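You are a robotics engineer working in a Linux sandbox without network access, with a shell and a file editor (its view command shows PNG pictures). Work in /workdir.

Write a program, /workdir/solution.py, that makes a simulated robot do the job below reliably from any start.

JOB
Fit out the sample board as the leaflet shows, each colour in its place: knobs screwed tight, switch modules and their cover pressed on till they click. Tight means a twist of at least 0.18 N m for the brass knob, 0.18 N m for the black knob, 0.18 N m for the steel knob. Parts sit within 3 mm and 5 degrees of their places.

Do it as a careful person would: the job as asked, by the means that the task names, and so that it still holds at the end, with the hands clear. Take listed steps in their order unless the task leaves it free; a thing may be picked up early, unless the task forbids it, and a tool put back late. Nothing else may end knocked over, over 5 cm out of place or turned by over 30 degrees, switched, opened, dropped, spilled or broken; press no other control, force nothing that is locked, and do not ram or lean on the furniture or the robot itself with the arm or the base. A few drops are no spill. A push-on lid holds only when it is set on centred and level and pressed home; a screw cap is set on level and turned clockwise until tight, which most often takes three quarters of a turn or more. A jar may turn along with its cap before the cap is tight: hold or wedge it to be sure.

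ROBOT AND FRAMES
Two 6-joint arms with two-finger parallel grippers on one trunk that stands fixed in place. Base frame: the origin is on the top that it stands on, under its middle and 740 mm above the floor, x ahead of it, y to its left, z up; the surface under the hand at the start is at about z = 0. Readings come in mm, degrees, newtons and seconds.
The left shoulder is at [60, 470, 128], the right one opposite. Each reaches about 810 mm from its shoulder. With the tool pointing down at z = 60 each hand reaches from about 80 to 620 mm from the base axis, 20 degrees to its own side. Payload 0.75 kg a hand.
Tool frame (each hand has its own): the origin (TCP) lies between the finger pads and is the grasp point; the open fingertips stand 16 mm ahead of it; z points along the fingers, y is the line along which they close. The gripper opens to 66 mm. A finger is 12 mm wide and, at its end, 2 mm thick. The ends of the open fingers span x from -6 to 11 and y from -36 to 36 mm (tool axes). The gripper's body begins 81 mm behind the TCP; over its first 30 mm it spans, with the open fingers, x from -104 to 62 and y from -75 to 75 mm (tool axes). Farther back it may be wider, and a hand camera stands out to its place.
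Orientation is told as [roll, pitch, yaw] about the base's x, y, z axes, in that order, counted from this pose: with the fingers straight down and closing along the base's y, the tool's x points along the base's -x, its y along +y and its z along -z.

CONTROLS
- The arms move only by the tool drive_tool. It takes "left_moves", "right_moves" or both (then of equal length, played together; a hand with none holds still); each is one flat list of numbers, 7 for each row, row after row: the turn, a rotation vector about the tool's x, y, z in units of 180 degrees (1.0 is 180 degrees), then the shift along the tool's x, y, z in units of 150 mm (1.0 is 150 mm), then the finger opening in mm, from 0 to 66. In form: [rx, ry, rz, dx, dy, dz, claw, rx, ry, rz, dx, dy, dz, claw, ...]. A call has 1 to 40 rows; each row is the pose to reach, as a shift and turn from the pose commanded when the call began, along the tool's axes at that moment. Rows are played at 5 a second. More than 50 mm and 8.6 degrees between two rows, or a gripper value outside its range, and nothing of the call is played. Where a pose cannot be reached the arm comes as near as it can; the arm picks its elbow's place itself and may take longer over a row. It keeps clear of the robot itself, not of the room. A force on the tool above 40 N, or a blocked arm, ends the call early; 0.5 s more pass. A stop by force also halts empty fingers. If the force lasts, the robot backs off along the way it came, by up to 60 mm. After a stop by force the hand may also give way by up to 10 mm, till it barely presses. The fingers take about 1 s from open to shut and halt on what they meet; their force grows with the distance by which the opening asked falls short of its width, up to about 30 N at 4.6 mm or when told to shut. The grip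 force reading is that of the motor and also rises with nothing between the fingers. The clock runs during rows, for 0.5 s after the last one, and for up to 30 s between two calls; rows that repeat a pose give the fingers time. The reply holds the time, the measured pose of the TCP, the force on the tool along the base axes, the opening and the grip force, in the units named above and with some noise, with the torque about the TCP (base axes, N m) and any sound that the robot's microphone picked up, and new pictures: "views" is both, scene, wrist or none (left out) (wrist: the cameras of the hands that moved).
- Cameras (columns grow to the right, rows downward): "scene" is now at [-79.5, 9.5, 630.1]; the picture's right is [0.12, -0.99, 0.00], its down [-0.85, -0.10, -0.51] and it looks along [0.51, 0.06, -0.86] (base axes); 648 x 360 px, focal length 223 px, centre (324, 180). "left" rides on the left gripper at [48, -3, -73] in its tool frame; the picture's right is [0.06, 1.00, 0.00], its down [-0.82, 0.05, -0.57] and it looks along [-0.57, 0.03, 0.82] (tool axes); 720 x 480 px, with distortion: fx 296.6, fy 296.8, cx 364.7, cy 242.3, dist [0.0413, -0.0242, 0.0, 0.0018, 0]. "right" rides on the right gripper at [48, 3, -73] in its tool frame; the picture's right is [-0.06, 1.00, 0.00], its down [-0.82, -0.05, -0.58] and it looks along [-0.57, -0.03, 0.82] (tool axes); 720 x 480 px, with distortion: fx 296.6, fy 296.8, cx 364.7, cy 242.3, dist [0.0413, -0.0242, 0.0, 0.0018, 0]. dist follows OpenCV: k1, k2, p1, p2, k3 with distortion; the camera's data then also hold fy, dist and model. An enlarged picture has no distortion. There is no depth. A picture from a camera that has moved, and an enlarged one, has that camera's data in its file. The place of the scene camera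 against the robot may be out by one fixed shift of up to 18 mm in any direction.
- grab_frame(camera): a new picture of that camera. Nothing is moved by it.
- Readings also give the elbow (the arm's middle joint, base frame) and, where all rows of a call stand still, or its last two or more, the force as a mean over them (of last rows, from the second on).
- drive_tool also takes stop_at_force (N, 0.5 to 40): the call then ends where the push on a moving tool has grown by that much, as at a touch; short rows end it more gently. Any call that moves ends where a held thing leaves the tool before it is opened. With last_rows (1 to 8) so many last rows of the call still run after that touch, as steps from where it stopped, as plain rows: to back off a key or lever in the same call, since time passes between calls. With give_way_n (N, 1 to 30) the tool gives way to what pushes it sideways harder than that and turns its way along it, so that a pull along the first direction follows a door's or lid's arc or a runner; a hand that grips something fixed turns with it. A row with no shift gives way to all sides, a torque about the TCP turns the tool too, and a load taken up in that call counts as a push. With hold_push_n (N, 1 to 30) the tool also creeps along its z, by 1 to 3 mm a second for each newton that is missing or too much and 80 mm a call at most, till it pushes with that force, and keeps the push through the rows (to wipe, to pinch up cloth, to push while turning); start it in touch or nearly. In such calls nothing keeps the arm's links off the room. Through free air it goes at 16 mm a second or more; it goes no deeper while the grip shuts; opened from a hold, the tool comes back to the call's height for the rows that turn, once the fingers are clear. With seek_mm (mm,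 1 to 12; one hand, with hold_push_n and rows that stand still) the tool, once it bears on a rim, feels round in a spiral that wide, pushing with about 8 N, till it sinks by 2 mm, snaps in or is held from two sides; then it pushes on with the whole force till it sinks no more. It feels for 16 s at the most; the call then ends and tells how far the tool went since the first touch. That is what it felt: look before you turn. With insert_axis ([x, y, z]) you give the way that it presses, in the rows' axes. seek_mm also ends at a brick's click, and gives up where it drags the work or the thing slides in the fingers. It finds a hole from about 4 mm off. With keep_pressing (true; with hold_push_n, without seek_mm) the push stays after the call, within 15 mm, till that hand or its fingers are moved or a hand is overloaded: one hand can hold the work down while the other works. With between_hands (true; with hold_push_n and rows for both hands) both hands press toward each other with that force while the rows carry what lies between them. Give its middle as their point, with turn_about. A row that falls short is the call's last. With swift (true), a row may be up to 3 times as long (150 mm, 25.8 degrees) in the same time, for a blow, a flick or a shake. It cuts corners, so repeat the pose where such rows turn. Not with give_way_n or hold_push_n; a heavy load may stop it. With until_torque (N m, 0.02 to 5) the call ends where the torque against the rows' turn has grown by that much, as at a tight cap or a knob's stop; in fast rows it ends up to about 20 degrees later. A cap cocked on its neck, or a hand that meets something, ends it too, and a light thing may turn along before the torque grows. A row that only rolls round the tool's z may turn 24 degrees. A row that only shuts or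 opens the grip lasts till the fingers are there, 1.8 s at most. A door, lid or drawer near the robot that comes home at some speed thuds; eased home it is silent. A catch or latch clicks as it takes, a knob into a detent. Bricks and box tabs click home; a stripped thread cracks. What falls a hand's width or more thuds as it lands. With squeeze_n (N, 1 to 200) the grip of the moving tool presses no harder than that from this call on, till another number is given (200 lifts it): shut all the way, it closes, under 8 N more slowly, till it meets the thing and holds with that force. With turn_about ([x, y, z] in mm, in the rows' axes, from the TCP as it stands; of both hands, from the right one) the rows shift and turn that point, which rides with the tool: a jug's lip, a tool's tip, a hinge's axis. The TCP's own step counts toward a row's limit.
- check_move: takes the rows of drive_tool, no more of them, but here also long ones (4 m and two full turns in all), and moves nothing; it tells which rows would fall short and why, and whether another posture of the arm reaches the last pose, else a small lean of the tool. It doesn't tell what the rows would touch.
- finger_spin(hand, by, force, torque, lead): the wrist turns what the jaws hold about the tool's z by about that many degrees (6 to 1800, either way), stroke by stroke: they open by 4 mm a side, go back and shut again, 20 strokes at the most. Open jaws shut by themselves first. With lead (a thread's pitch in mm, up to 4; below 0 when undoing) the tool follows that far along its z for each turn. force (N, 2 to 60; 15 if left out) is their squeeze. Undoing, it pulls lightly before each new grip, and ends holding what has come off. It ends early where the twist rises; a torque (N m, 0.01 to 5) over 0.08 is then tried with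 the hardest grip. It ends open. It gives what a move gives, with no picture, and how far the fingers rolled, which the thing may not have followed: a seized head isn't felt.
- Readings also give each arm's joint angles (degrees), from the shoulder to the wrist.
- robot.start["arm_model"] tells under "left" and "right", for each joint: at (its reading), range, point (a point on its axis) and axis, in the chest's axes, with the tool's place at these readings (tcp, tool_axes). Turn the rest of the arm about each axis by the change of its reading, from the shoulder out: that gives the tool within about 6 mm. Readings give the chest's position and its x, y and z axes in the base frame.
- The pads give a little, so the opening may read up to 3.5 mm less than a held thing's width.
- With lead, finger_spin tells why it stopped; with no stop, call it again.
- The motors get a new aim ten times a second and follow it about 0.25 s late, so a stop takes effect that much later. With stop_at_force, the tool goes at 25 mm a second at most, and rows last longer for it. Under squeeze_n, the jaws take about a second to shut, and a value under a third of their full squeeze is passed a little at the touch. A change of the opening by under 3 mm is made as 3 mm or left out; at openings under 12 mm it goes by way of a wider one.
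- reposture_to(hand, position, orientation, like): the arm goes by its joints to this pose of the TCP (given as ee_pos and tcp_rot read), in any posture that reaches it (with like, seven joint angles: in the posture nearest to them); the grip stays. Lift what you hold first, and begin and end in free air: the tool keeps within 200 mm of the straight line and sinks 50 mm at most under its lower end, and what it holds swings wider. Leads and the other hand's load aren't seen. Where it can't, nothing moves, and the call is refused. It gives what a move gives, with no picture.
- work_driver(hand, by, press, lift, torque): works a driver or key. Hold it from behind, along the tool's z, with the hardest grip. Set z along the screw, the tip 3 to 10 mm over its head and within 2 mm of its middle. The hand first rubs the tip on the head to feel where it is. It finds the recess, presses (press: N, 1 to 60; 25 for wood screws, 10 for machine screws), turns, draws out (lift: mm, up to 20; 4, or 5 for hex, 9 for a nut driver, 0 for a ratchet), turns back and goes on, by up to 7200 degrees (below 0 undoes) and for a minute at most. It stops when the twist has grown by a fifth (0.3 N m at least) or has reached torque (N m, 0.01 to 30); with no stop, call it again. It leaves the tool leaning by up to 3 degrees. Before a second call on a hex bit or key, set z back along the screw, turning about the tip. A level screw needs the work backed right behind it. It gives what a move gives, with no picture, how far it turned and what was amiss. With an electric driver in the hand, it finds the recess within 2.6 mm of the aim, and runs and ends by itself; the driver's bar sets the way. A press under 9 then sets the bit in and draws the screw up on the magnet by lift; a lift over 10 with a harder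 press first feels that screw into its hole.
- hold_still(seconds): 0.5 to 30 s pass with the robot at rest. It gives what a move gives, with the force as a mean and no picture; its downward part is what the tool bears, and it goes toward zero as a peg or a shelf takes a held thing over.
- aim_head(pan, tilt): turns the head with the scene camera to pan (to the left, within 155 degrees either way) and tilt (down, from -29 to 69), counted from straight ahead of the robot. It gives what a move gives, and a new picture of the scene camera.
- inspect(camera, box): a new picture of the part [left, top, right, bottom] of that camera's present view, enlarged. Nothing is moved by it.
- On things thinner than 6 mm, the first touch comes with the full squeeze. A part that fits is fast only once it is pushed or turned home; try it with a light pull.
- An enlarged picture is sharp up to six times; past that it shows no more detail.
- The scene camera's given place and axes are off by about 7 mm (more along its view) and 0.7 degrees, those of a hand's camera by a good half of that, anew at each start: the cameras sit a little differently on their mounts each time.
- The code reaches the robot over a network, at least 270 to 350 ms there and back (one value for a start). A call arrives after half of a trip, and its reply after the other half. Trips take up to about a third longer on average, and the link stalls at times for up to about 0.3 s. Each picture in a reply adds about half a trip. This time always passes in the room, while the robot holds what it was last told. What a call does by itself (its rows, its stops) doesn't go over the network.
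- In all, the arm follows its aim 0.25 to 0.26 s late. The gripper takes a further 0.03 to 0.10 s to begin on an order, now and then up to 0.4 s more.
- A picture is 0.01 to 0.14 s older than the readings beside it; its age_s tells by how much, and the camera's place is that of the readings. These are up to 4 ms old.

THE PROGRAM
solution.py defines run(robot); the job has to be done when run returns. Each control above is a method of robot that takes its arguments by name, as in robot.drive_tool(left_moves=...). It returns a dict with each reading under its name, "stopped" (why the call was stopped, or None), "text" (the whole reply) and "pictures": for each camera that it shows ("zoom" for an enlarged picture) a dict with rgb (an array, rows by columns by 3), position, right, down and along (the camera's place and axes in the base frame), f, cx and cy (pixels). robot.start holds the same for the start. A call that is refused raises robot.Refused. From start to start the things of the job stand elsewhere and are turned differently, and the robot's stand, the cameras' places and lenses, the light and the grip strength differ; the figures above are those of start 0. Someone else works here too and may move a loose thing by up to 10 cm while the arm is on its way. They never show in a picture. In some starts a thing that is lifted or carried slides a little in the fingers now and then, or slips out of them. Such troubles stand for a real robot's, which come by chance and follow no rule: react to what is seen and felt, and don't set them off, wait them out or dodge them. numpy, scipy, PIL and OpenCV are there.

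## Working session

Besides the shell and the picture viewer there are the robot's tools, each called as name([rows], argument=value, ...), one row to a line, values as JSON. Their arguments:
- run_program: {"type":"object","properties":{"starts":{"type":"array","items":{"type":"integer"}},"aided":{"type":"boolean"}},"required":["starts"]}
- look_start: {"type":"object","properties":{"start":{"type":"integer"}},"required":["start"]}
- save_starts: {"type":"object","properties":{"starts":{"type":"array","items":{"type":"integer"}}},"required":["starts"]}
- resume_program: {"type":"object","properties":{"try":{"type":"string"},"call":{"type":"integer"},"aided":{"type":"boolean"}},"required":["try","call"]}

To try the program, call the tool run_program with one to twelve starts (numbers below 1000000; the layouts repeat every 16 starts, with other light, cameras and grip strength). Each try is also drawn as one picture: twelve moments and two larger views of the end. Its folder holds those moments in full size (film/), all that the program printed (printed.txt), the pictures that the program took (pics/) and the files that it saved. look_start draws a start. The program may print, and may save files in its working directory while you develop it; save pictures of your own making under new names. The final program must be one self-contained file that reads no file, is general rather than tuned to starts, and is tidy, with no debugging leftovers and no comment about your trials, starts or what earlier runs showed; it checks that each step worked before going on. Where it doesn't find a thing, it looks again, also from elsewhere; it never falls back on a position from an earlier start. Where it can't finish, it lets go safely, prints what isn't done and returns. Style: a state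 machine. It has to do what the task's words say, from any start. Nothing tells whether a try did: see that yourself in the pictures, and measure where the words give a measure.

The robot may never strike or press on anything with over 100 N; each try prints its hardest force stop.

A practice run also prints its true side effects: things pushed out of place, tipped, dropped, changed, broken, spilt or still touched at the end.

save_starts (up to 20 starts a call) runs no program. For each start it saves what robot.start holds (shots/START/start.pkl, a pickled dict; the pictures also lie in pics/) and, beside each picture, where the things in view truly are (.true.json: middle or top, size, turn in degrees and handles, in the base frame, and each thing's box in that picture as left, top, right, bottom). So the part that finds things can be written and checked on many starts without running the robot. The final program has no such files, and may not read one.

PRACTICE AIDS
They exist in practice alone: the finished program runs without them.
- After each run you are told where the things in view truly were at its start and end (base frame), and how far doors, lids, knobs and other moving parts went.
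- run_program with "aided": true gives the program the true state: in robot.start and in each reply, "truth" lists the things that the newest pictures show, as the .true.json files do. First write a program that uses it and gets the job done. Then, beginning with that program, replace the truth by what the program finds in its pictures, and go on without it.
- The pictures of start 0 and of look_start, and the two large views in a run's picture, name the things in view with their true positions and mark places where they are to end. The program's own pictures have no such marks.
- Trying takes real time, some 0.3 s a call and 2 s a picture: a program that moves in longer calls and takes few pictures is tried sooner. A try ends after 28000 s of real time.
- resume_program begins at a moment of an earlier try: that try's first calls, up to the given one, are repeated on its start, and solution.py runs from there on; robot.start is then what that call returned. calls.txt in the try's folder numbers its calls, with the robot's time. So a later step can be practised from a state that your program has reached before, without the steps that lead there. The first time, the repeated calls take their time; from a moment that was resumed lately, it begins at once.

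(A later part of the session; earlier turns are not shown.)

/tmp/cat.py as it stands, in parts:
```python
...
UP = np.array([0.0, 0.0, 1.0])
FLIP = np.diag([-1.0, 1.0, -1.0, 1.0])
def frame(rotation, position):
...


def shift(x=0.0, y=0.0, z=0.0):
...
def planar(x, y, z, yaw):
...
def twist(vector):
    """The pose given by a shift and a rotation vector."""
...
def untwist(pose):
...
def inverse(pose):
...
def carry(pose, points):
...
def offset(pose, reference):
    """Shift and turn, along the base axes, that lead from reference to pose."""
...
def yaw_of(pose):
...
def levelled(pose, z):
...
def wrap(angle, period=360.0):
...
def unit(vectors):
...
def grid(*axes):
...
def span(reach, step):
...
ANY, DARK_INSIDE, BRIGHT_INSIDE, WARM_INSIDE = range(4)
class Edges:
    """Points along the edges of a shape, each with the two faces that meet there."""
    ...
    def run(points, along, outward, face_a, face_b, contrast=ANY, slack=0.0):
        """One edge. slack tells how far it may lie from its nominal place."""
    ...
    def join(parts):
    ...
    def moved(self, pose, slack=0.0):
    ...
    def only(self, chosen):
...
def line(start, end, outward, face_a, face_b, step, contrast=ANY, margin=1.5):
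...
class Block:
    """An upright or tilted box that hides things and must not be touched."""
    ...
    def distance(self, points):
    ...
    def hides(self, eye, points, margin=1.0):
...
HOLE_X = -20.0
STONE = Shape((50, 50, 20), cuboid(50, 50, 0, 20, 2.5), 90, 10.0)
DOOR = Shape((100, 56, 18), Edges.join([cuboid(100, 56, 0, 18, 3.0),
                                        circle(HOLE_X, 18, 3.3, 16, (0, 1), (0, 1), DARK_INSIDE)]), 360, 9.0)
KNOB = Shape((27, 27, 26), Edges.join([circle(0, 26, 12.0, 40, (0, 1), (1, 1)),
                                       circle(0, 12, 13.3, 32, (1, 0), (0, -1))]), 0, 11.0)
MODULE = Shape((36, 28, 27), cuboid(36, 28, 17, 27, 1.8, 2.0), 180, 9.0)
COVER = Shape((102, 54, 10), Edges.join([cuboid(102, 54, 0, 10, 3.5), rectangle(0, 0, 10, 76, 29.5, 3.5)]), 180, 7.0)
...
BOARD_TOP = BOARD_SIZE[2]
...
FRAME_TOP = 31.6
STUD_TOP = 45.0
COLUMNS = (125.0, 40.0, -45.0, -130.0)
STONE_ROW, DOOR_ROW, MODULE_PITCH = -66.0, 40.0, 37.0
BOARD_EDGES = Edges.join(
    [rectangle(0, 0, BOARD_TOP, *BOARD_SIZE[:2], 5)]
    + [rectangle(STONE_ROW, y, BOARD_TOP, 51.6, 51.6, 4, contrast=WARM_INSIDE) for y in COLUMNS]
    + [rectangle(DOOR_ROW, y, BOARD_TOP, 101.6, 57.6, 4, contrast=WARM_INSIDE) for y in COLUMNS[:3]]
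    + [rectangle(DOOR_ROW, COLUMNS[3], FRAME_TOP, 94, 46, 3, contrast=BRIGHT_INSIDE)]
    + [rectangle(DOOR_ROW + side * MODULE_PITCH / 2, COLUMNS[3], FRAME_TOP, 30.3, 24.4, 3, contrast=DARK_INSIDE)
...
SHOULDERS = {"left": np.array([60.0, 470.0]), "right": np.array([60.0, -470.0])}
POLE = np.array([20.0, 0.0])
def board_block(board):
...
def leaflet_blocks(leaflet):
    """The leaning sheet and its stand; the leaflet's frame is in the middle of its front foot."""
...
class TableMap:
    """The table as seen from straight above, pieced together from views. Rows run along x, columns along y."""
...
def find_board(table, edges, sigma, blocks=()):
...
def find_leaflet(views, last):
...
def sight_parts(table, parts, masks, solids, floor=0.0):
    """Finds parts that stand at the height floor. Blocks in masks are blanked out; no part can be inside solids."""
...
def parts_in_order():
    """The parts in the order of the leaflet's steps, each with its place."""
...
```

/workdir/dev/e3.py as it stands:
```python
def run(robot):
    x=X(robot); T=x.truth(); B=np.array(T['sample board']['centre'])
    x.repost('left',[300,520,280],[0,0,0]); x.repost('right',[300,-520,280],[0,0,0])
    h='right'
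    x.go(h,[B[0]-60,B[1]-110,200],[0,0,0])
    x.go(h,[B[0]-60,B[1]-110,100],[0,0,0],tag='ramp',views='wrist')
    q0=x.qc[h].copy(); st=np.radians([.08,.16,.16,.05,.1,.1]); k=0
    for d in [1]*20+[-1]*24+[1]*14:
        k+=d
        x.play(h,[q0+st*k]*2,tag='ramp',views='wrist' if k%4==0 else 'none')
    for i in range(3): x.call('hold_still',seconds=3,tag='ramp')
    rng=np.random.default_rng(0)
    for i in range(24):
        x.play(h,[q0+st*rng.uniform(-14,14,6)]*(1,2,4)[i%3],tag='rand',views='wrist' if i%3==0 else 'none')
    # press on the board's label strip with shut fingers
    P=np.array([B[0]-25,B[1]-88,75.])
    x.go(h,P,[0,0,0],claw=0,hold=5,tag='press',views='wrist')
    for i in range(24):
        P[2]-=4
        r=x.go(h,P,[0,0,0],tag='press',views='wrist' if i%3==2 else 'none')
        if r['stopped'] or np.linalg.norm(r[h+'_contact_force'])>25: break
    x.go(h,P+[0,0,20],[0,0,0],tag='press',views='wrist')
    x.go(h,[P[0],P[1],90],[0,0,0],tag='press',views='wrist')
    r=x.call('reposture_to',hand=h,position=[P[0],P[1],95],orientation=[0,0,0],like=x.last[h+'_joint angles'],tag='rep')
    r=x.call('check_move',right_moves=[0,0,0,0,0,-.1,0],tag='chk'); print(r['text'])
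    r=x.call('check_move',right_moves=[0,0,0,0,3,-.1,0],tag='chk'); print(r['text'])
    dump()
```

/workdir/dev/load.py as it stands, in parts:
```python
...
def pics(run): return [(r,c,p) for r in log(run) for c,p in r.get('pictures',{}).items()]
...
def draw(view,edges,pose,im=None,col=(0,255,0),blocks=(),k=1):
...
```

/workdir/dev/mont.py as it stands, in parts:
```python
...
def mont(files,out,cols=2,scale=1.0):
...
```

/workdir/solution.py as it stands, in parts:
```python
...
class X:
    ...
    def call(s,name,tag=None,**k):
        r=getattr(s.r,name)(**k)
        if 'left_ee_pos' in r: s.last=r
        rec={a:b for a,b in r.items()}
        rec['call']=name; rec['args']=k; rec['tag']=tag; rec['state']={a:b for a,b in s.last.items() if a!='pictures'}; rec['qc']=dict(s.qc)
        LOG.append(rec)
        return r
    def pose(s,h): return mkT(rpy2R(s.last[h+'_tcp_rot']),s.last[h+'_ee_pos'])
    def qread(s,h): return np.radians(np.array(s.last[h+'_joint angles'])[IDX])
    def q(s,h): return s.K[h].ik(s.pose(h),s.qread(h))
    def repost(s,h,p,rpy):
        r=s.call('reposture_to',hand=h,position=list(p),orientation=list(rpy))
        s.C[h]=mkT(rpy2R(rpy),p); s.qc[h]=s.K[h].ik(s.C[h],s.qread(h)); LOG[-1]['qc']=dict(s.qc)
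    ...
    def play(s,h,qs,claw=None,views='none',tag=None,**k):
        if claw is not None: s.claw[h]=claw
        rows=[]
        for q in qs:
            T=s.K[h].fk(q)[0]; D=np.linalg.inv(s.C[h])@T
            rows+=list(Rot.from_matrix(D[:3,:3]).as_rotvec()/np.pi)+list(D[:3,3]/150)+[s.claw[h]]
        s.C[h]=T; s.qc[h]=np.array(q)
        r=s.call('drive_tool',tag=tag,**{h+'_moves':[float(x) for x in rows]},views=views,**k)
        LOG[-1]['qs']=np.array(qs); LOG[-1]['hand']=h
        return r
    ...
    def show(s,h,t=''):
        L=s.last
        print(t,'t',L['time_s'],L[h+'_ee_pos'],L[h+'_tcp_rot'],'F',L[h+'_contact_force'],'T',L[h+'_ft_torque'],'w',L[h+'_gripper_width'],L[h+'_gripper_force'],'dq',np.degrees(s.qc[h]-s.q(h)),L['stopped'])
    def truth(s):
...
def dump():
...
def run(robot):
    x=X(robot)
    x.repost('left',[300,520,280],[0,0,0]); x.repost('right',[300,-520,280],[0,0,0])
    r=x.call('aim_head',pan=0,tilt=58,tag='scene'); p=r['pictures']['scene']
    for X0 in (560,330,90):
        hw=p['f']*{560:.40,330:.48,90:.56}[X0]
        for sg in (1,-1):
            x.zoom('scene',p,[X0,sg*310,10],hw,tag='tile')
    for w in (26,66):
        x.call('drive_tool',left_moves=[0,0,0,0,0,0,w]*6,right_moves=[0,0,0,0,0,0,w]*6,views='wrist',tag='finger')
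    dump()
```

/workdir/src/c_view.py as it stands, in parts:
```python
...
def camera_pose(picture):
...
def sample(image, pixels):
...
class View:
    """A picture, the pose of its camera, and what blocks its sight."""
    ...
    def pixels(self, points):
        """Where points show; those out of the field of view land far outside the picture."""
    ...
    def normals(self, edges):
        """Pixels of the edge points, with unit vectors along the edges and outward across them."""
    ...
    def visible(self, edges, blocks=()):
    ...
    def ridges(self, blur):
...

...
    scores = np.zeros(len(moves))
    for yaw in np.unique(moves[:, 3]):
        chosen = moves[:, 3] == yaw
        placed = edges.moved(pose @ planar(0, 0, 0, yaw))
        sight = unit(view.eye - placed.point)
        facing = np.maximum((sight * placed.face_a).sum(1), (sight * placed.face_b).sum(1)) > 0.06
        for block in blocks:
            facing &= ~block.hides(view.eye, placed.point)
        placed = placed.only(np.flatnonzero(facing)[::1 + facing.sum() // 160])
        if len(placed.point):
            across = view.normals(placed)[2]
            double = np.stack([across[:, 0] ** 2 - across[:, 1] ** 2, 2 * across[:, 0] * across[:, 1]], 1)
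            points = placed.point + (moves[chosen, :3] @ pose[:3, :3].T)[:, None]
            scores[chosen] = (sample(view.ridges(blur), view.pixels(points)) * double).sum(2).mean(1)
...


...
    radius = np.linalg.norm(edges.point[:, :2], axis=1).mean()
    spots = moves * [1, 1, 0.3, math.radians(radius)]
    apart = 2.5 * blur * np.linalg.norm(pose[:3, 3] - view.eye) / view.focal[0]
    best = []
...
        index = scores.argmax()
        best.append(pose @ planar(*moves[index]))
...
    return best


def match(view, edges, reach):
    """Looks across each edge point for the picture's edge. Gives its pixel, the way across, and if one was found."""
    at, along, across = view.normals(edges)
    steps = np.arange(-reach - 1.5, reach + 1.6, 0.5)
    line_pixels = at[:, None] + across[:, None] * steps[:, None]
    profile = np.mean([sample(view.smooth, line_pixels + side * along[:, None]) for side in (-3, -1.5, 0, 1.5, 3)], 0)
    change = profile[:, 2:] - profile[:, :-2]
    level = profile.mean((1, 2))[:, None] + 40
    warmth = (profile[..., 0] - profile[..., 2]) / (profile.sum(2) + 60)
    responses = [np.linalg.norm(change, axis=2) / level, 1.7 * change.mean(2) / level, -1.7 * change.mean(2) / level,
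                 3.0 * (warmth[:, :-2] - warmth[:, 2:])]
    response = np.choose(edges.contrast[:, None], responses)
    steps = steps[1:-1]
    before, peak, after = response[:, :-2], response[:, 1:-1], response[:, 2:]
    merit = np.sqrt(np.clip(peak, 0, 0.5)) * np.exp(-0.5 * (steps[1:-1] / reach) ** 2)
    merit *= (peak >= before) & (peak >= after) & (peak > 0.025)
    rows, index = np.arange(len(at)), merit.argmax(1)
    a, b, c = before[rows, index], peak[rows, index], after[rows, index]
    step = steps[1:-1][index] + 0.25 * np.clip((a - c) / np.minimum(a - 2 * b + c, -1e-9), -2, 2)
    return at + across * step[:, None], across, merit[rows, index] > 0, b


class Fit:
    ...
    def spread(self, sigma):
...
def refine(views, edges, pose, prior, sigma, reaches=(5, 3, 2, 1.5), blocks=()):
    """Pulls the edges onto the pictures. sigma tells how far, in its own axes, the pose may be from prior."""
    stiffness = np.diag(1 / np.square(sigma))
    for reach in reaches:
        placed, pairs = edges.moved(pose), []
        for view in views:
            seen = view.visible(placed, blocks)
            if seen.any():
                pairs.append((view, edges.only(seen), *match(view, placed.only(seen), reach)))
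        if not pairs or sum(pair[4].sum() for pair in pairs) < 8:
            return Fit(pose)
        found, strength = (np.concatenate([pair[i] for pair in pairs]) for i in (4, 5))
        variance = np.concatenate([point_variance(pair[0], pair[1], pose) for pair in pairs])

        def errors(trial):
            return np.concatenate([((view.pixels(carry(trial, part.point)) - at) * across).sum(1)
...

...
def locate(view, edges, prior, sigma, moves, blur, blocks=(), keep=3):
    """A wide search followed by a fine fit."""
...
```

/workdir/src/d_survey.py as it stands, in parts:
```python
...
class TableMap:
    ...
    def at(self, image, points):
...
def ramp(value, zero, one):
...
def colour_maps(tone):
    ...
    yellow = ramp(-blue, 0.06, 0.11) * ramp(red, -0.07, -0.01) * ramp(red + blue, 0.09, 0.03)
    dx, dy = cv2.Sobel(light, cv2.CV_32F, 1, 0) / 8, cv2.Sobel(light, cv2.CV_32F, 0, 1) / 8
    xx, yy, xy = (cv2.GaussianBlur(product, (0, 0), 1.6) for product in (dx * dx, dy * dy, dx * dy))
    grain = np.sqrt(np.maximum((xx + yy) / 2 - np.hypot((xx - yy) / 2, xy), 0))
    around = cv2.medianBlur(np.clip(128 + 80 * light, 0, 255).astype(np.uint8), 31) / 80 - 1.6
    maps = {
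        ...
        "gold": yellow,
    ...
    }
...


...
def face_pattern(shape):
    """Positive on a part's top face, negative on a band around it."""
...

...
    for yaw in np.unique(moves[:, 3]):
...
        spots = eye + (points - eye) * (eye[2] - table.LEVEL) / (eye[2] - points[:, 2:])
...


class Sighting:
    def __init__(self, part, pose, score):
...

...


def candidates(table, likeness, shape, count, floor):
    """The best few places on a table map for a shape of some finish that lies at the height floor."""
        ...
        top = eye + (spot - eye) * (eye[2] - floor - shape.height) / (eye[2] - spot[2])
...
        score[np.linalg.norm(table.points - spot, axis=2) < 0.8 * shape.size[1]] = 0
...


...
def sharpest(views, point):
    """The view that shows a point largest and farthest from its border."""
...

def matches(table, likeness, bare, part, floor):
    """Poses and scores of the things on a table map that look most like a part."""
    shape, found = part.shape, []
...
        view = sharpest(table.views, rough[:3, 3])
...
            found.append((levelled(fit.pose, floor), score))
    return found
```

```bash
cd /workdir/src; python3 - <<'E'
s=open('c_view.py').read()
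a=s.index('def search('); b=s.index('def match(')
s=s[:a]+'''def edge_scores(view, edges, pose, moves, blur, blocks=()):
    """How well the edges fit the picture at pose @ move, for each (x, y, z, yaw) in moves."""
    scores = np.zeros(len(moves))
    for yaw in np.unique(moves[:, 3]):
        chosen = moves[:, 3] == yaw
        placed = edges.moved(pose @ planar(0, 0, 0, yaw))
        sight = unit(view.eye - placed.point)
        facing = np.maximum((sight * placed.face_a).sum(1), (sight * placed.face_b).sum(1)) > 0.06
        for block in blocks:
            facing &= ~block.hides(view.eye, placed.point)
        placed = placed.only(np.flatnonzero(facing)[::1 + facing.sum() // 160])
        if len(placed.point):
            across = view.normals(placed)[2]
            double = np.stack([across[:, 0] ** 2 - across[:, 1] ** 2, 2 * across[:, 0] * across[:, 1]], 1)
            points = placed.point + (moves[chosen, :3] @ pose[:3, :3].T)[:, None]
            scores[chosen] = (sample(view.ridges(blur), view.pixels(points)) * double).sum(2).mean(1)
    return scores


def search(view, edges, pose, moves, blur, keep=3, blocks=(), bonus=0.0):
    """The best few poses among pose @ move that differ from each other."""
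    scores = edge_scores(view, edges, pose, moves, blur, blocks) + bonus
    radius = np.linalg.norm(edges.point[:, :2], axis=1).mean()
    spots = moves * [1, 1, 0.3, math.radians(radius)]
    apart = 2.5 * blur * np.linalg.norm(pose[:3, 3] - view.eye) / view.focal[0]
    best = []
    while len(best) < keep and scores.max() > -9:
        index = scores.argmax()
        best.append(pose @ planar(*moves[index]))
        scores[np.linalg.norm(spots - spots[index], axis=1) < apart] = -9
    return best


'''+s[b:]
open('c_view.py','w').write(s)
s=open('d_survey.py').read()
a=s.index('def colour_score'); b=s.index('class Sighting')
s=s[:a]+'''def colour_scores(table, likeness, bare, part, pose, moves):
    """How much better a part at pose @ move answers to its finish than what lies just outside its silhouette."""
    eye, shape, scores = table.views[0].eye, part.shape, np.zeros(len(moves))
    speckled = part.finish == "speckled"
    local = grid(span(shape.size[0] / 2 + 36, 3), span(shape.size[1] / 2 + 36, 3), [shape.height])
    against = likeness * np.where(bare, 1, 0.4).astype(np.float32)
    for yaw in np.unique(moves[:, 3]):
        chosen, turned = moves[:, 3] == yaw, pose @ planar(0, 0, 0, yaw)
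        points, block = carry(turned, local), Block(turned, shape.size)
        behind, spill = eye + 1.5 * (points - eye), 4.0 if speckled else 2.5
        band = block.hides(eye, behind, spill + 6) & ~block.hides(eye, behind, spill)
        face = block.hides(eye, behind, 0.0) if speckled else face_pattern(shape)(*local.T[:2]) > 0
        spots = eye + (points - eye) * (eye[2] - table.LEVEL) / (eye[2] - points[:, 2:])
        steps = (moves[chosen, :3] @ pose[:3, :3].T)[:, None]
        scores[chosen] = (np.sqrt(table.at(likeness, spots[face][::2] + steps).mean(1))
                          - 1.3 * table.at(against, spots[band] + steps).mean(1))
    return scores


'''+s[b:]
a=s.index('def matches(')
s=s[:a]+'''def matches(table, likeness, bare, part, floor):
    """Poses and scores of the things on a table map that look most like a part."""
    shape, found = part.shape, []
    moves = grid(span(14, 2), span(14, 2), [0], span(15, 5) if shape.period else [0])
    for rough in candidates(table, likeness * bare, shape, 5 if part.finish == "white" else 3, floor):
        view = sharpest(table.views, rough[:3, 3])
        blur = max(1.0, round(1.3 * view.focal[0] / np.linalg.norm(rough[:3, 3] - view.eye), 1))
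        bonus = 0.7 * colour_scores(table, likeness, bare, part, rough, moves)
        for pose in search(view, shape.edges, rough, moves, blur, 2, bonus=bonus):
            fit = refine([view], shape.edges, pose, pose, [2, 2, 0.5, 0.3, 0.3, 4], (2 * blur, 2, 1.5))
            score = colour_scores(table, likeness, bare, part, fit.pose, np.zeros((1, 4)))[0] + 0.5 * fit.strength
            found.append((levelled(fit.pose, floor), score))
    return found


'''
s=s.replace("found.append((planar(top[0], top[1], floor, yaws[scores[:, row, column].argmax()]), score.max()))","found.append(planar(top[0], top[1], floor, yaws[scores[:, row, column].argmax()]))")
open('d_survey.py','w').write(s)
E
cd ../dev; python3 t5.py
```

```text
009_start16 1.5 1.0[granite sample 2 -3] 1.5 1.4 1.4 1.4 1.4 1.3 1.3 1.4 1.5 1.5 1.5 4.5 F: ['black knob 0.89', 'white door 0.85']
009_start17 1.5 granite sample MISSING 1.5 1.4 1.5 1.5 1.4 1.3 1.4 1.4 1.5 1.4 1.5 4.4 F: ['granite sample 0.98', 'black knob 0.89']
009_start18 1.5 1.0 1.5 1.5 1.5 1.4 1.4 1.4 1.3 1.2 1.5[far switch module 5 0] 1.4 1.5 3.8 F: ['steel knob 0.86']
009_start19 1.5 1.0[granite sample 11 -4] 1.5 1.4 1.5 1.5 1.4 1.4 1.4 1.4 1.5 1.4 1.4 3.8 F: []
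009_start20 1.5 1.1 1.4 1.5 1.4 1.5 1.4 1.3 1.3 1.3 1.5 1.5 1.4 3.9 F: ['black knob 0.91', 'far switch module 0.90']
009_start21 1.5 1.2 1.5 1.4 1.4 1.5 1.4 1.4 1.3 1.4 1.5 1.5 1.3 4.6 F: []
009_start22 1.5 1.2 1.4 1.5 1.5 1.4 1.3 1.4 1.3 1.3 1.5 1.4[near switch module 4 -0] 1.5 4.9 F: ['black knob 0.90', 'brass knob 0.87', 'marble sample 0.86']
009_start23 1.5 1.2 1.4 1.5 1.4 1.4 1.3 1.3 1.3 1.4 1.4 1.4 1.4 4.8 F: ['black knob 0.96']
005_start1 1.5 1.0 1.5 1.5 1.5 1.5 1.4 1.4 1.4 1.3 1.5 1.4 1.5 4.8 F: ['steel knob 0.91', 'marble sample 0.85']
005_start4 1.5 1.2[granite sample 7 7] 1.5 1.5 1.4 1.5 1.3 1.4 1.3 1.4 1.4 1.4 1.4 4.9 F: ['steel knob 0.86']
005_start9 1.5 1.2 1.5 1.4 1.4 1.4 1.3 1.4 1.4 1.3 1.4 1.4 1.4 4.5 F: ['steel knob 0.91']
005_start15 1.5 1.2 1.5 1.5 1.5 1.4 1.4 1.3 1.2 1.4 1.4 1.4[near switch module 1 -4] 1.4 4.1 F: ['black knob 0.99', 'marble sample 0.90']
```

```bash
cd /workdir/src; python3 - <<'E'
s=open('d_survey.py').read()
a=s.index('    dx, dy = cv2.Sobel(light'); b=s.index('    around = cv2')
s=s[:a]+'''    disc = cv2.getStructuringElement(cv2.MORPH_ELLIPSE, (7, 7))
    upper = cv2.morphologyEx(cv2.morphologyEx(light, cv2.MORPH_CLOSE, disc), cv2.MORPH_OPEN, disc)
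    lower = cv2.morphologyEx(cv2.morphologyEx(light, cv2.MORPH_OPEN, disc), cv2.MORPH_CLOSE, disc)
'''+s[b:]
import re
a=s.index('        "speckled"'); b=s.index('        "tan"')
s=s[:a]+'''        "speckled": ramp(np.hypot(red, blue), 0.3, 0.12) * ramp(upper - lower, 0.06, 0.18),
'''+s[b:]
s=s.replace("        behind, spill = eye + 1.5 * (points - eye), 4.0 if speckled else 2.5\n        band = block.hides(eye, behind, spill + 6) & ~block.hides(eye, behind, spill)","        behind = eye + 1.5 * (points - eye)\n        band = block.hides(eye, behind, 8.0) & ~block.hides(eye, behind, 2.0)")
s=s.replace("block.hides(eye, behind, 0.0) if speckled","block.hides(eye, behind, -1.0) if speckled")
open('d_survey.py','w').write(s)
E
cd ../dev; python3 t5.py | cut -c1-150
```

```text
009_start16 1.5 1.1 1.5 1.4 1.4 1.4 1.4 1.3 1.3 1.4 1.5 1.5 1.5 4.3 F: ['black knob 0.88']
009_start17 1.5 1.0 1.5 1.4 1.5 1.5 1.4 1.3 1.4 1.4 1.5 1.4 1.5 4.4 F: ['black knob 0.89']
009_start18 1.5 1.0 1.5 1.5 1.5 1.4 1.4 1.4 1.3 1.2 1.5[far switch module 5 0] 1.4 1.5 4.3 F: ['steel knob 0.86']
009_start19 1.5 1.2 1.5 1.4 1.5 1.5 1.4 1.4 1.4 1.4 1.5 1.4 1.4 4.4 F: []
009_start20 1.5 1.1 1.4 1.5 1.4 1.5 1.4 1.3 1.3 1.3 1.5 1.5 1.4 4.4 F: ['far switch module 0.92', 'black knob 0.90']
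009_start21 1.5 1.2 1.5 1.4 1.4 1.5 1.4 1.4 1.3 1.4 1.5 1.5 1.2 4.6 F: ['granite sample 1.10']
009_start22 1.5 1.2 1.4 1.5 1.5 1.4 1.3 1.4 1.3 1.3 1.5 1.4[near switch module 4 -0] 1.4 4.4 F: ['black knob 0.89']
009_start23 1.5 1.2 1.4 1.5 1.4 1.4 1.3 1.3 1.3 1.4 1.4 1.4 1.4 4.6 F: ['black knob 0.96']
005_start1 1.5 1.1 1.5 1.5 1.5 1.5 1.4 1.4 1.4 1.3 1.5 1.4 1.5 4.3 F: ['steel knob 0.91']
005_start4 1.5 1.2 1.5 1.5 1.4 1.5 1.3 1.4 1.3 1.4 1.4 1.4 1.4 4.4 F: ['far switch module 0.86', 'marble sample 0.85']
005_start9 1.5 1.1 1.5 1.4 1.4 1.4 1.3 1.4 1.4 1.3 1.4 1.4 1.4 4.5 F: ['steel knob 0.93']
005_start15 1.5 1.2 1.5 1.5 1.5 1.4 1.4 1.3 1.2 1.4 1.5 1.4[near switch module 1 5] 1.4 4.4 F: ['black knob 0.99', 'marble sample 0.89']
```

```bash
cd /workdir/src; python3 - <<'E'
s=open('d_survey.py').read()
s=s.replace("ramp(upper - lower, 0.06, 0.18)","ramp(upper - lower, 0.08, 0.2)")
open('d_survey.py','w').write(s)
s=open('c_view.py').read()
s=s.replace('''    """Pulls the edges onto the pictures. sigma tells how far, in its own axes, the pose may be from prior."""
    stiffness = np.diag(1 / np.square(sigma))
    for reach in reaches:
        placed, pairs = edges.moved(pose), []
        for view in views:
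            seen = view.visible(placed, blocks)
            if seen.any():
                pairs.append((view, edges.only(seen), *match(view, placed.only(seen), reach)))
''','''    """Pulls the edges (one set, or a list with a set for each view) onto the pictures.

    sigma tells how far, in its own axes, the pose may be from prior.
    """
    stiffness = np.diag(1 / np.square(sigma))
    for reach in reaches:
        pairs = []
        for view, shown in zip(views, edges if isinstance(edges, list) else [edges] * len(views)):
            placed = shown.moved(pose)
            seen = view.visible(placed, blocks)
            if seen.any():
                pairs.append((view, shown.only(seen), *match(view, placed.only(seen), reach)))
''')
open('c_view.py','w').write(s)
E
cat > f_hand.py <<'E'
# ---------------------------------------------------------------------------------------------
# The hand's own shape
# ---------------------------------------------------------------------------------------------

FINGERTIP = 16.0
WIDE_OPEN = 66.0


def on_finger(points, opening, side):
    """Points of a finger, given with y outward from its pad, in the hand's frame."""
    return (np.array(points, float) + [0, opening / 2, 0]) * [1, side, 1]


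def finger_edges(opening):
    """The outline of both fingers as the hand's camera sees it."""
    outline = [((4.4, 0.1, 16.1), (-1.8, 0, 15.9), (0, 0, 1)), ((-1.8, 0, 15.9), (-14.8, 3.6, -20), (-1, -1, 0)),
               ((7.0, 1.6, 15), (13.4, 14.1, -11.4), (0.5, 1, 0.5))]
    return Edges.join([line(*on_finger([start, end], opening, side), np.multiply(out, [1, side, 1]), -UP, -UP, 0.9,
                            DARK_INSIDE, 0.9) for side in (-1, 1) for start, end, out in outline])


def mask_fingers(view, hand, opening):
    """Marks the part of a hand camera's picture that its fingers fill."""
    outline = [(-18, 4.5, -29), (-1.8, 0, 16), (4.4, 0, 16), (7, 2, 16), (15.5, 18.5, -19), (20, 34, -27), (24, 60, -30)]
    cover = np.zeros(view.open.shape, np.uint8)
    for side in (-1, 1):
        at = view.pixels(carry(hand, on_finger(outline, opening, side)))
        far = [at[-1] + [side * 900, 0], at[-1] + [side * 900, 900], at[0] + 2 * (at[0] - at[1])]
        cv2.fillPoly(cover, [np.vstack([at, far]).round().astype(np.int32)], 1)
    view.open *= 1 - cv2.dilate(cover, np.ones((11, 11), np.uint8))


def fit_mount(pictures, openings, nominal):
    """Where the camera truly sits on the hand, from pictures of the empty fingers."""
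    views = [View(picture, nominal) for picture in pictures]
    edges, moves = [finger_edges(opening) for opening in openings], grid(span(9, .6), span(9, .6), span(14, 1), [0])
    bonus = sum(edge_scores(view, shown, np.eye(4), moves, 3.0) for view, shown in zip(views[1:], edges[1:]))
    fit = max((refine(views, edges, pose, np.eye(4), [6, 6, 8, 0.4, 0.4, 0.4], (8, 5, 3, 2, 1.5))
               for pose in search(views[0], edges[0], np.eye(4), moves, 3.0, 4, bonus=bonus)),
              key=lambda found: found.strength)
    return inverse(fit.pose) @ nominal, fit.support


def finger_points(opening):
    sections = [(16, -2, 5, 2), (8, -5, 8, 5), (0, -8, 10, 9), (-10, -12, 12, 14), (-22, -16, 15, 22),
                (-40, -22, 22, 40), (-60, -25, 25, 42)]
    corners = [(x, y, z) for z, low, high, thick in sections for x in (low, high) for y in (0, thick)]
    return np.vstack([on_finger(corners, opening, side) for side in (-1, 1)])


BODY_POINTS = np.vstack([grid(np.linspace(-104, 62, 6), np.linspace(-75, 75, 5), [-81, -111]),
                         grid([-104, -20, 70], [-60, 0, 60], [-150]), grid([35, 70], [-22, 22], [-62])])


E
cat > ../dev/t9.py <<'E'
from load import *
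out=[]
def rd(r,h): return frame(Rotation.from_euler('xyz',r[h+'_tcp_rot'],degrees=True).as_matrix(),r[h+'_ee_pos'])@FLIP
for s in range(16,24):
    P=pics(f'009_start{s}')
    for h in('left','right'):
        Q=[(r,p) for r,c,p in P if c==h and r['tag']=='finger']; nom=inverse(rd(Q[0][0],h))@camera_pose(Q[0][1]); W=[r[h+'_gripper_width'] for r,p in Q]; t0=time.time()
        M,sup=fit_mount([p for r,p in Q],W,nom)
        print(s,h,W,untwist(M@inverse(nom)),round(sup,2),round(time.time()-t0,1))
        if s in(16,21) and h=='left' or s==19 and h=='right':
            for (r,p),w in zip(Q,W):
                v=View(p,M); im=draw(v,finger_edges(w),np.eye(4)); mask_fingers(v,np.eye(4),w); im[...,0]=np.where(v.open<.5,im[...,0]//2+100,im[...,0]); out.append(im)
mont(out,'/tmp/a.png',3,.62)
# kinematics
for s in range(0,16,3):
    st=pickle.load(open(f'/workdir/shots/{s}/start.pkl','rb')); m=st['arm_model']['right']; p=np.array(m['point']); d=p[3]-p[1]
    print(st['chest position'],p[1],np.linalg.norm(d).round(2),(np.degrees(np.arctan2(np.hypot(*d[:2]),d[2]))-m['at'][1]).round(2),np.linalg.norm(p[5]-p[3]).round(2),np.linalg.norm(p[5]-m['tcp']).round(2))
E
cd ../dev; python3 t9.py
```

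```text
16 left [26.0, 65.9] [-3.7   0.74  3.34  0.11 -1.27 -0.19] 0.87 0.9
16 right [26.0, 65.9] [-0.68 -1.99 -1.15 -0.25 -1.33  0.34] 0.9 0.6
17 left [26.0, 65.9] [-3.09  0.57 -3.01  0.03 -1.31  0.02] 0.89 0.6
17 right [26.0, 65.9] [-3.87 -0.44 -3.2  -0.02 -1.34  0.5 ] 0.88 0.6
18 left [26.0, 66.1] [-4.52  0.69  2.74 -0.03 -1.4  -0.24] 0.85 0.5
18 right [26.0, 66.1] [ 2.55 -0.23 -7.   -0.35 -1.33  0.08] 0.88 0.6
19 left [26.0, 66.0] [ 5.86 -1.48 -3.45 -0.22 -0.98 -0.28] 0.88 0.6
19 right [26.0, 66.0] [ 1.55 -2.87 -4.42  0.22 -1.31 -0.09] 0.9 0.8
20 left [26.0, 66.0] [-0.48 -0.6  -1.37 -0.19 -1.32  0.14] 0.83 0.6
20 right [26.0, 66.0] [ 9.56  3.67 -8.53  0.12 -1.09 -0.05] 0.85 0.6
21 left [25.9, 65.9] [ 2.01 -0.38  1.71 -0.37 -1.1  -0.03] 0.91 0.9
21 right [25.9, 65.9] [-0.89 -0.08 -4.84 -0.01 -1.22 -0.2 ] 0.83 0.7
22 left [26.1, 66.0] [-4.58  0.49 -4.09 -0.06 -1.11 -0.16] 0.91 0.7
22 right [26.1, 66.0] [ 0.95 -2.35  0.73  0.34 -1.27 -0.09] 0.91 0.8
23 left [26.1, 66.0] [-4.68 -0.26  3.37  0.08 -1.47 -0.18] 0.74 0.6
23 right [26.1, 66.0] [ 1.6  -1.11  3.35  0.24 -1.33 -0.16] 0.82 0.6
[0.0, 0.0, 128.0] [  60. -470.    0.] 305.92 11.23 300.0 199.84
[-0.0, -0.1, 128.0] [  60. -470.    0.] 305.84 11.21 300.07 199.74
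[0.3, 0.1, 127.9] [  60. -470.    0.] 305.92 11.23 300.02 199.75
[-0.0, -0.1, 128.0] [  60. -470.    0.] 305.93 11.22 299.95 199.74
[0.0, 0.1, 128.0] [  60. -470.    0.] 305.86 11.21 300.08 199.74
[0.1, 0.1, 128.0] [  60. -470.    0.] 305.93 11.22 300.0 199.73
```

View /tmp/a.png

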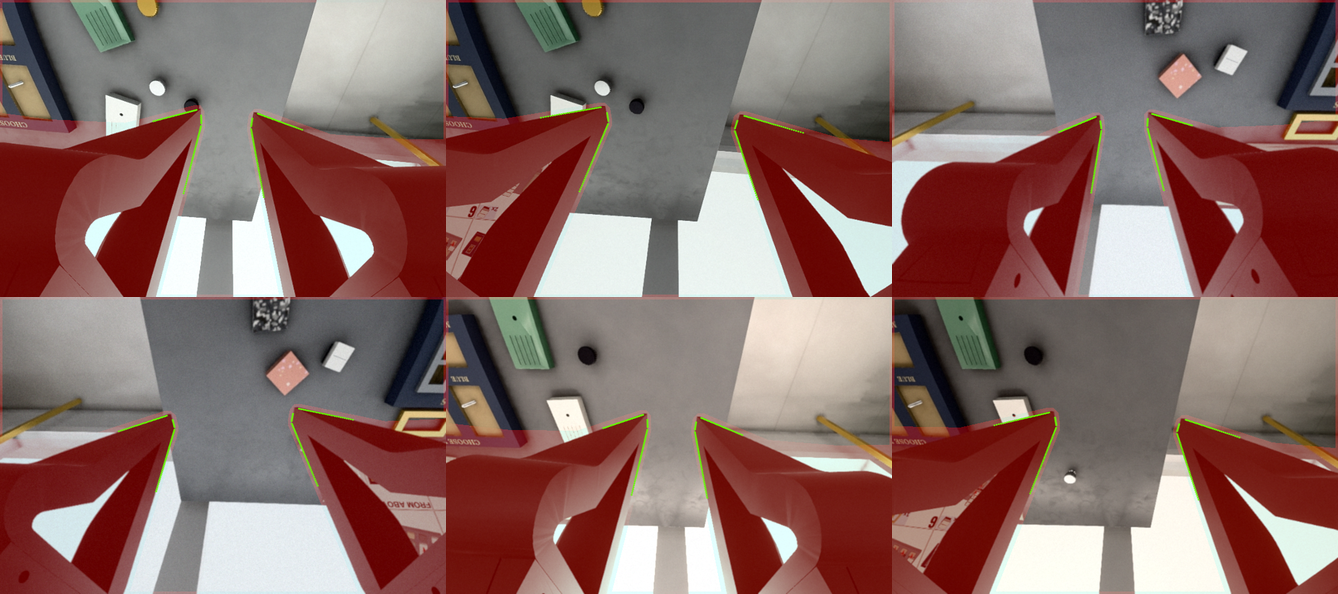

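```bash
cd /workdir/dev; cat > t10.py <<'E'
from load import *
def rd(r,h): return frame(Rotation.from_euler('xyz',r[h+'_tcp_rot'],degrees=True).as_matrix(),r[h+'_ee_pos'])@FLIP
H=[]
for s in range(16,24):
    P=pics(f'009_start{s}')
    for h in('left','right'):
        Q=[(r,p) for r,c,p in P if c==h and r['tag']=='finger']; nom=inverse(rd(Q[0][0],h))@camera_pose(Q[0][1]); W=[r[h+'_gripper_width'] for r,p in Q]
        M,sup=fit_mount([p for r,p in Q],W,nom); H.append(([View(p,nom) for r,p in Q],W,untwist(nom@inverse(M))))
F0=np.array([(4.4,0.1,16.1),(-1.8,0,15.9),(-1.8,0,15.9),(-14.8,3.6,-20),(7.0,1.6,15),(13.4,14.1,-11.4)]); OUT=[(0,0,1),(-1,-1,0),(.5,1,.5)]
def ed(F,w): return Edges.join([Edges.run(on_finger(F[2*k]+np.linspace(.1,.9,n)[:,None]*(F[2*k+1]-F[2*k]),w,s),on_finger(F[2*k+1],w,s)-on_finger(F[2*k],w,s),np.multiply(OUT[k],[1,s,1]),-UP,-UP,DARK_INSIDE) for s in(-1,1) for k,n in enumerate((6,16,16))])
x=np.r_[np.zeros(18),np.concatenate([h[2] for h in H])]
for reach in (4,3,2,2):
    F=F0+x[:18].reshape(6,3); O=[[match(v,ed(F,w).moved(twist(x[18+6*i:24+6*i])),reach) for v,w in zip(h[0],h[1])] for i,h in enumerate(H)]
    def res(x):
        F=F0+x[:18].reshape(6,3); R=[]; E={w:ed(F,w).point for w in (26,66)}
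        for i,h in enumerate(H):
            for v,w,(at,ac,ok,_) in zip(h[0],h[1],O[i]):
                r=((v.pixels(carry(twist(x[18+6*i:24+6*i]),E[round(w)]))-at)*ac).sum(1)[ok]; R.append(r/(1+(r/1.)**2)**.25)
        m=x[18:].reshape(-1,6)
        return np.r_[np.concatenate(R),(m/[4,4,4,.3,.3,.3]).ravel(),x[:18]/1.5,10*(F[0,2]+F[1,2]-32),10*(F[0,1]+F[1,1]),30*m[:,3:].mean(0),3*m[:,0].mean()]
    o=least_squares(res,x,max_nfev=5); x=o.x; print(reach,np.median(abs(o.fun)).round(3),(abs(o.fun)<.8).mean().round(2))
print((F0+x[:18].reshape(6,3)).round(2).tolist()); m=x[18:].reshape(-1,6); print(m.mean(0),m.std(0))
E
python3 t10.py
```

```text
4 0.104 0.98
3 0.104 0.98
2 0.104 0.98
2 0.102 0.98
[[4.52, -0.02, 16.07], [-1.69, -0.06, 15.93], [-1.97, -0.14, 15.95], [-14.98, 3.56, -19.93], [7.99, 1.81, 15.29], [13.34, 13.91, -11.51]]
[0.04 0.33 0.77 0.   0.   0.02] [3.86 1.47 3.72 0.19 0.16 0.22]
```

```bash
cd /workdir/src; python3 - <<'E'
s=open('f_hand.py').read()
s=s.replace('''[((4.4, 0.1, 16.1), (-1.8, 0, 15.9), (0, 0, 1)), ((-1.8, 0, 15.9), (-14.8, 3.6, -20), (-1, -1, 0)),
               ((7.0, 1.6, 15), (13.4, 14.1, -11.4), (0.5, 1, 0.5))]''','''[((4.52, 0, 16.07), (-1.69, -0.06, 15.93), (0, 0, 1)),
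               ((-1.97, -0.14, 15.95), (-14.98, 3.56, -19.93), (-1, -1, 0)),
               ((7.99, 1.81, 15.29), (13.34, 13.91, -11.51), (0.5, 1, 0.5))]''')
s=s.replace("[(-18, 4.5, -29), (-1.8, 0, 16), (4.4, 0, 16), (7, 2, 16), (15.5, 18.5, -19), (20, 34, -27), (24, 60, -30)]","[(-18.3, 4.5, -29), (-2, 0, 16), (4.5, 0, 16), (8, 2, 16), (15.3, 18.2, -20), (16, 22, -27)]")
s=s.replace("[6, 6, 8, 0.4, 0.4, 0.4]","[6, 6, 8, 0.25, 0.25, 0.25]")
open('f_hand.py','w').write(s)
E
cat > g_arm.py <<'E'
# ---------------------------------------------------------------------------------------------
# The arms
# ---------------------------------------------------------------------------------------------

class Setback(Exception):
    """A step did not work out."""


class Link:
    """The robot, with its newest readings."""

    def __init__(self, robot):
        self.robot, self.last = robot, robot.start

    def call(self, name, **arguments):
        try:
            reply = getattr(self.robot, name)(**arguments)
        except self.robot.Refused as refusal:
            raise Setback(f"{name} was refused: {refusal}") from refusal
        if "left_ee_pos" in reply:
            self.last = reply
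        return reply


def turn_y(angle):
    return twist([0, 0, 0, 0, angle, 0])


def turn_z(angle):
    return planar(0, 0, 0, angle)


class Arm:
    """One arm. Joint values are those that the motors report; hand poses are the true ones on the table.

    The joints are soft and stick, so each is aimed beyond its goal by what friction and weight hold back.
    """

    UPPER, BEND, FOREARM, WRIST, SHOULDER_HEIGHT = 305.92, 11.22, 300.0, 199.75, 128.0
    LOWEST = np.array([-170, -100, 25, -170, -100, -170])
    HIGHEST = np.array([170, 66, 170, 170, 122, 170])
    STIFFNESS = np.array([3900, 3900, 4500, 1400, 1400, 700])  # N mm for each degree
    CLOSE_ENOUGH = np.array([0.02, 0.03, 0.03, 0.12, 0.12, 0.2])
    LEARNING = np.array([0.7, 0.7, 0.7, 0.3, 0.3, 0.4])

    def __init__(self, link, side):
        self.link, self.side = link, side
        self.sign = 1 if side == "left" else -1
        self.shoulder = np.r_[SHOULDERS[side], self.SHOULDER_HEIGHT]
        self.nominal_mount = inverse(self.reading) @ camera_pose(link.last["pictures"][side])
        self.mount = self.nominal_mount
        self.set_errors(np.zeros(18))
        self.aim, self.way, self.trim = self.joints, np.ones(6), np.zeros((2, 6))
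        self.claw = WIDE_OPEN
        self.load, self.held = None, None
        self.lost_aim, self.parked = True, False

    # Kinematics

    def set_errors(self, errors):
        self.errors, self.base, self.tool = errors, twist(errors[6:12]), twist(errors[12:18])

    def chain(self, joints):
        """Pose of the tool, and places of elbow and wrist, of an ideal arm."""
        swing, upper, lower = np.radians([joints[0], joints[1] + self.BEND, joints[1] + joints[2]])
        ahead = np.array([math.cos(swing), math.sin(swing), 0])
        elbow = self.shoulder + self.UPPER * (ahead * math.sin(upper) + UP * math.cos(upper))
        wrist = elbow + self.FOREARM * (ahead * math.sin(lower) + UP * math.cos(lower))
        pose = (turn_z(joints[0]) @ turn_y(joints[1] + joints[2]) @ turn_z(joints[3]) @ turn_y(joints[4])
                @ turn_z(joints[5]))
        pose[:3, 3] = wrist + self.WRIST * pose[:3, 2]
        return pose, elbow, wrist

    def fold(self, radius, height):
        """Shoulder and elbow angles that bring the wrist there, or as near as it gets."""
        cosine = (radius ** 2 + height ** 2 - self.UPPER ** 2 - self.FOREARM ** 2) / (2 * self.UPPER * self.FOREARM)
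        bend = math.acos(np.clip(cosine, -1, 1))
        upper = math.atan2(radius, height) - math.atan2(math.sin(bend), self.UPPER / self.FOREARM + math.cos(bend))
        return math.degrees(upper) - self.BEND, math.degrees(bend) + self.BEND

    def unchain(self, pose):
        x, y, z = pose[:3, 3] - self.WRIST * pose[:3, 2] - self.shoulder
        swing, (shoulder, elbow) = math.degrees(math.atan2(y, x)), self.fold(math.hypot(x, y), z)
        rest = (turn_z(swing) @ turn_y(shoulder + elbow))[:3, :3].T @ pose[:3, :3]
        return np.r_[swing, shoulder, elbow, np.degrees([math.atan2(rest[1, 2], rest[0, 2]), math.acos(rest[2, 2]),
                                                         math.atan2(rest[2, 1], -rest[2, 0])])]

    def hand_at(self, joints):
        return self.base @ self.chain(joints + self.errors[:6])[0] @ self.tool

    def solve(self, hand):
        """The joint values for a pose of the hand, or None if it is out of reach."""
        ideal = self.unchain(inverse(self.base) @ hand @ inverse(self.tool))
        joints = ideal - self.errors[:6]
        joints[5] = wrap(joints[5])
        inside = (joints >= self.LOWEST).all() and (joints <= self.HIGHEST).all() and ideal[2] > self.BEND + 5
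        return joints if inside and abs(joints[3]) < 80 else None

    def need(self, hand):
        joints = self.solve(hand)
        if joints is None:
            raise Setback(f"a pose is out of the {self.side} hand's reach")
        return joints

    def to_polar(self, joints):
        x, y, z = self.chain(joints)[2] - self.shoulder
        return np.array([joints[0], math.hypot(x, y), z, joints[3], joints[1] + joints[2] + joints[4], joints[5]])

    def from_polar(self, polar):
        shoulder, elbow = self.fold(polar[1], polar[2])
        return np.array([polar[0], shoulder, elbow, polar[3], polar[4] - shoulder - elbow, polar[5]])

    # Readings

    @property
    def reading(self):
        last = self.link.last
        turn = Rotation.from_euler("xyz", last[self.side + "_tcp_rot"], degrees=True).as_matrix()
        return frame(turn, last[self.side + "_ee_pos"]) @ FLIP

    @property
    def joints(self):
        return self.unchain(self.reading)

    @property
    def hand(self):
        return self.hand_at(self.joints)

    @property
    def opening(self):
        return self.link.last[self.side + "_gripper_width"]

    def picture(self):
        return self.link.call("grab_frame", camera=self.side)["pictures"][self.side]

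    def look(self):
        self.play([self.aim] * 2)
        view = View(self.picture(), self.hand @ self.mount)
        mask_fingers(view, self.hand, self.opening)
        return view

    # Moving

    def lead(self, joints, way):
        """How far ahead of each joint its aim has to be while it turns one way or the other."""
        reach = self.to_polar(joints)[1] / 1000
        rising = np.array([0.3, 0.14 - 0.97 * reach, -0.1, 0.12, 0.14, 0.33]) + self.trim[0]
        falling = np.array([-0.3, 0.57 - 5.17 * reach, -1.1, -0.12, -0.14, -0.33]) + self.trim[1]
        return np.where(way > 0, rising, np.where(way < 0, falling, (rising + falling) / 2))

    def flex(self, joints, force):
        """The further lead that makes the hand push with a force, given along the base axes."""
        here = self.chain(joints)[0][:3, 3]
        levers = np.array([self.chain(joints + 0.01 * axis)[0][:3, 3] - here for axis in np.eye(6)]) * 100
        return np.degrees(levers @ force) / self.STIFFNESS

    def rows(self, aims, start):
        origin, rows = inverse(self.chain(start)[0]), []
        for aim in aims:
            move = untwist(origin @ self.chain(aim)[0])
            rows += [float(value) for value in (*move[3:] / 180, *move[:3] / 150, self.claw)]
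        return {self.side + "_moves": rows}

    def play(self, aims, **options):
        """Sends aims to the motors, cut into rows that the robot accepts."""
        steps = [self.aim]
        for aim in aims:
            move = offset(self.chain(aim)[0], self.chain(steps[-1])[0])
            count = 1 + int(max(np.linalg.norm(move[:3]) / 45, np.linalg.norm(move[3:]) / 8))
            steps += list(np.linspace(steps[-1], aim, count + 1)[1:])
        self.parked = False
        for chunk in np.array_split(steps[1:], 1 + (len(steps) - 2) // 40):
            reply = self.link.call("drive_tool", views="none", **self.rows(chunk, self.aim), **options)
            self.aim = chunk[-1]
            if reply["stopped"]:
                self.forget_aim()
                raise Setback(f"the {self.side} arm was stopped: {reply['stopped']}")
        if self.load is not None and self.opening < self.load.shape.size[1] - 6:
            raise Setback(f"the {self.load.name} slipped out")
        return reply

    def forget_aim(self):
        """After a move that the robot ended or steered itself, the aim is known only roughly."""
        self.aim, self.lost_aim = self.joints + self.lead(self.joints, np.zeros(6)), True

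    def restore_aim(self):
        """Makes the aim known again by naming a pose outright. Needs free air."""
        if self.lost_aim:
            self.aim = self.joints + self.lead(self.joints, np.zeros(6))
            self.reposture(self.aim, like=self.link.last[self.side + "_joint angles"])

    def reposture(self, joints, **options):
        pose = self.chain(joints)[0]
        angles = Rotation.from_matrix((pose @ FLIP)[:3, :3]).as_euler("xyz", degrees=True)
        reply = self.link.call("reposture_to", hand=self.side, position=pose[:3, 3].tolist(),
                               orientation=angles.tolist(), **options)
        self.aim, self.lost_aim = joints, False
        if reply["stopped"]:
            self.forget_aim()
            raise Setback(f"the {self.side} arm was stopped: {reply['stopped']}")

    def follow(self, path, push=0.0, rest=2, learn=True):
        """Runs through a path of joint values, pushing down with some force."""
        aims, before = [], self.joints
        moved = np.zeros(6, bool)
        for joints in path:
            turning = np.abs(joints - before) > self.CLOSE_ENOUGH
            self.way = np.where(turning, np.sign(joints - before), self.way)
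            before, moved = np.where(turning, joints, before), moved | turning
            aim = joints + self.lead(joints, self.way)
            aims.append(aim + self.flex(joints, -push * UP) if push else np.where(moved, aim, self.aim))
        reply = self.play(aims + aims[-1:] * rest)
        if learn and not push:
            change = self.LEARNING * moved * np.clip(path[-1] - self.joints, -1, 1)
            self.trim = np.clip(self.trim + [change * (self.way > 0), change * (self.way < 0)], -2, 2)
        return reply

    def glide(self, start, end, pace):
        """A path that starts and ends gently and covers pace mm a row at most."""
        first, last = self.to_polar(start), self.to_polar(end)
        change = np.abs(last - first)
        length = math.hypot(math.radians(change[0]) * max(first[1], last[1]), change[1], change[2]) + 3 * change[3:5].sum()
        turn = abs(last[5] - first[5] - last[0] + first[0]) + change[3:5].sum()
        count = int(max(length / pace, turn / 7)) + 2
        speeds = np.minimum(np.minimum(np.arange(count) + 1, count - np.arange(count)), 2.5)
        return [self.from_polar(first + share * (last - first)) for share in np.cumsum(speeds) / speeds.sum()]

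    def move(self, hand, pace=12.0, **options):
        return self.follow(self.glide(self.joints, self.need(hand), pace), **options)

    def settle(self, hand, within_mm, within_degrees=1.0, tries=4, sag=None):
        """Corrects the hand's pose by the readings until the fingertips are close enough to where they belong."""
        tips = shift(z=FINGERTIP + 8)
        for attempt in range(tries + 1):
            error = offset(self.hand @ tips, hand @ tips)
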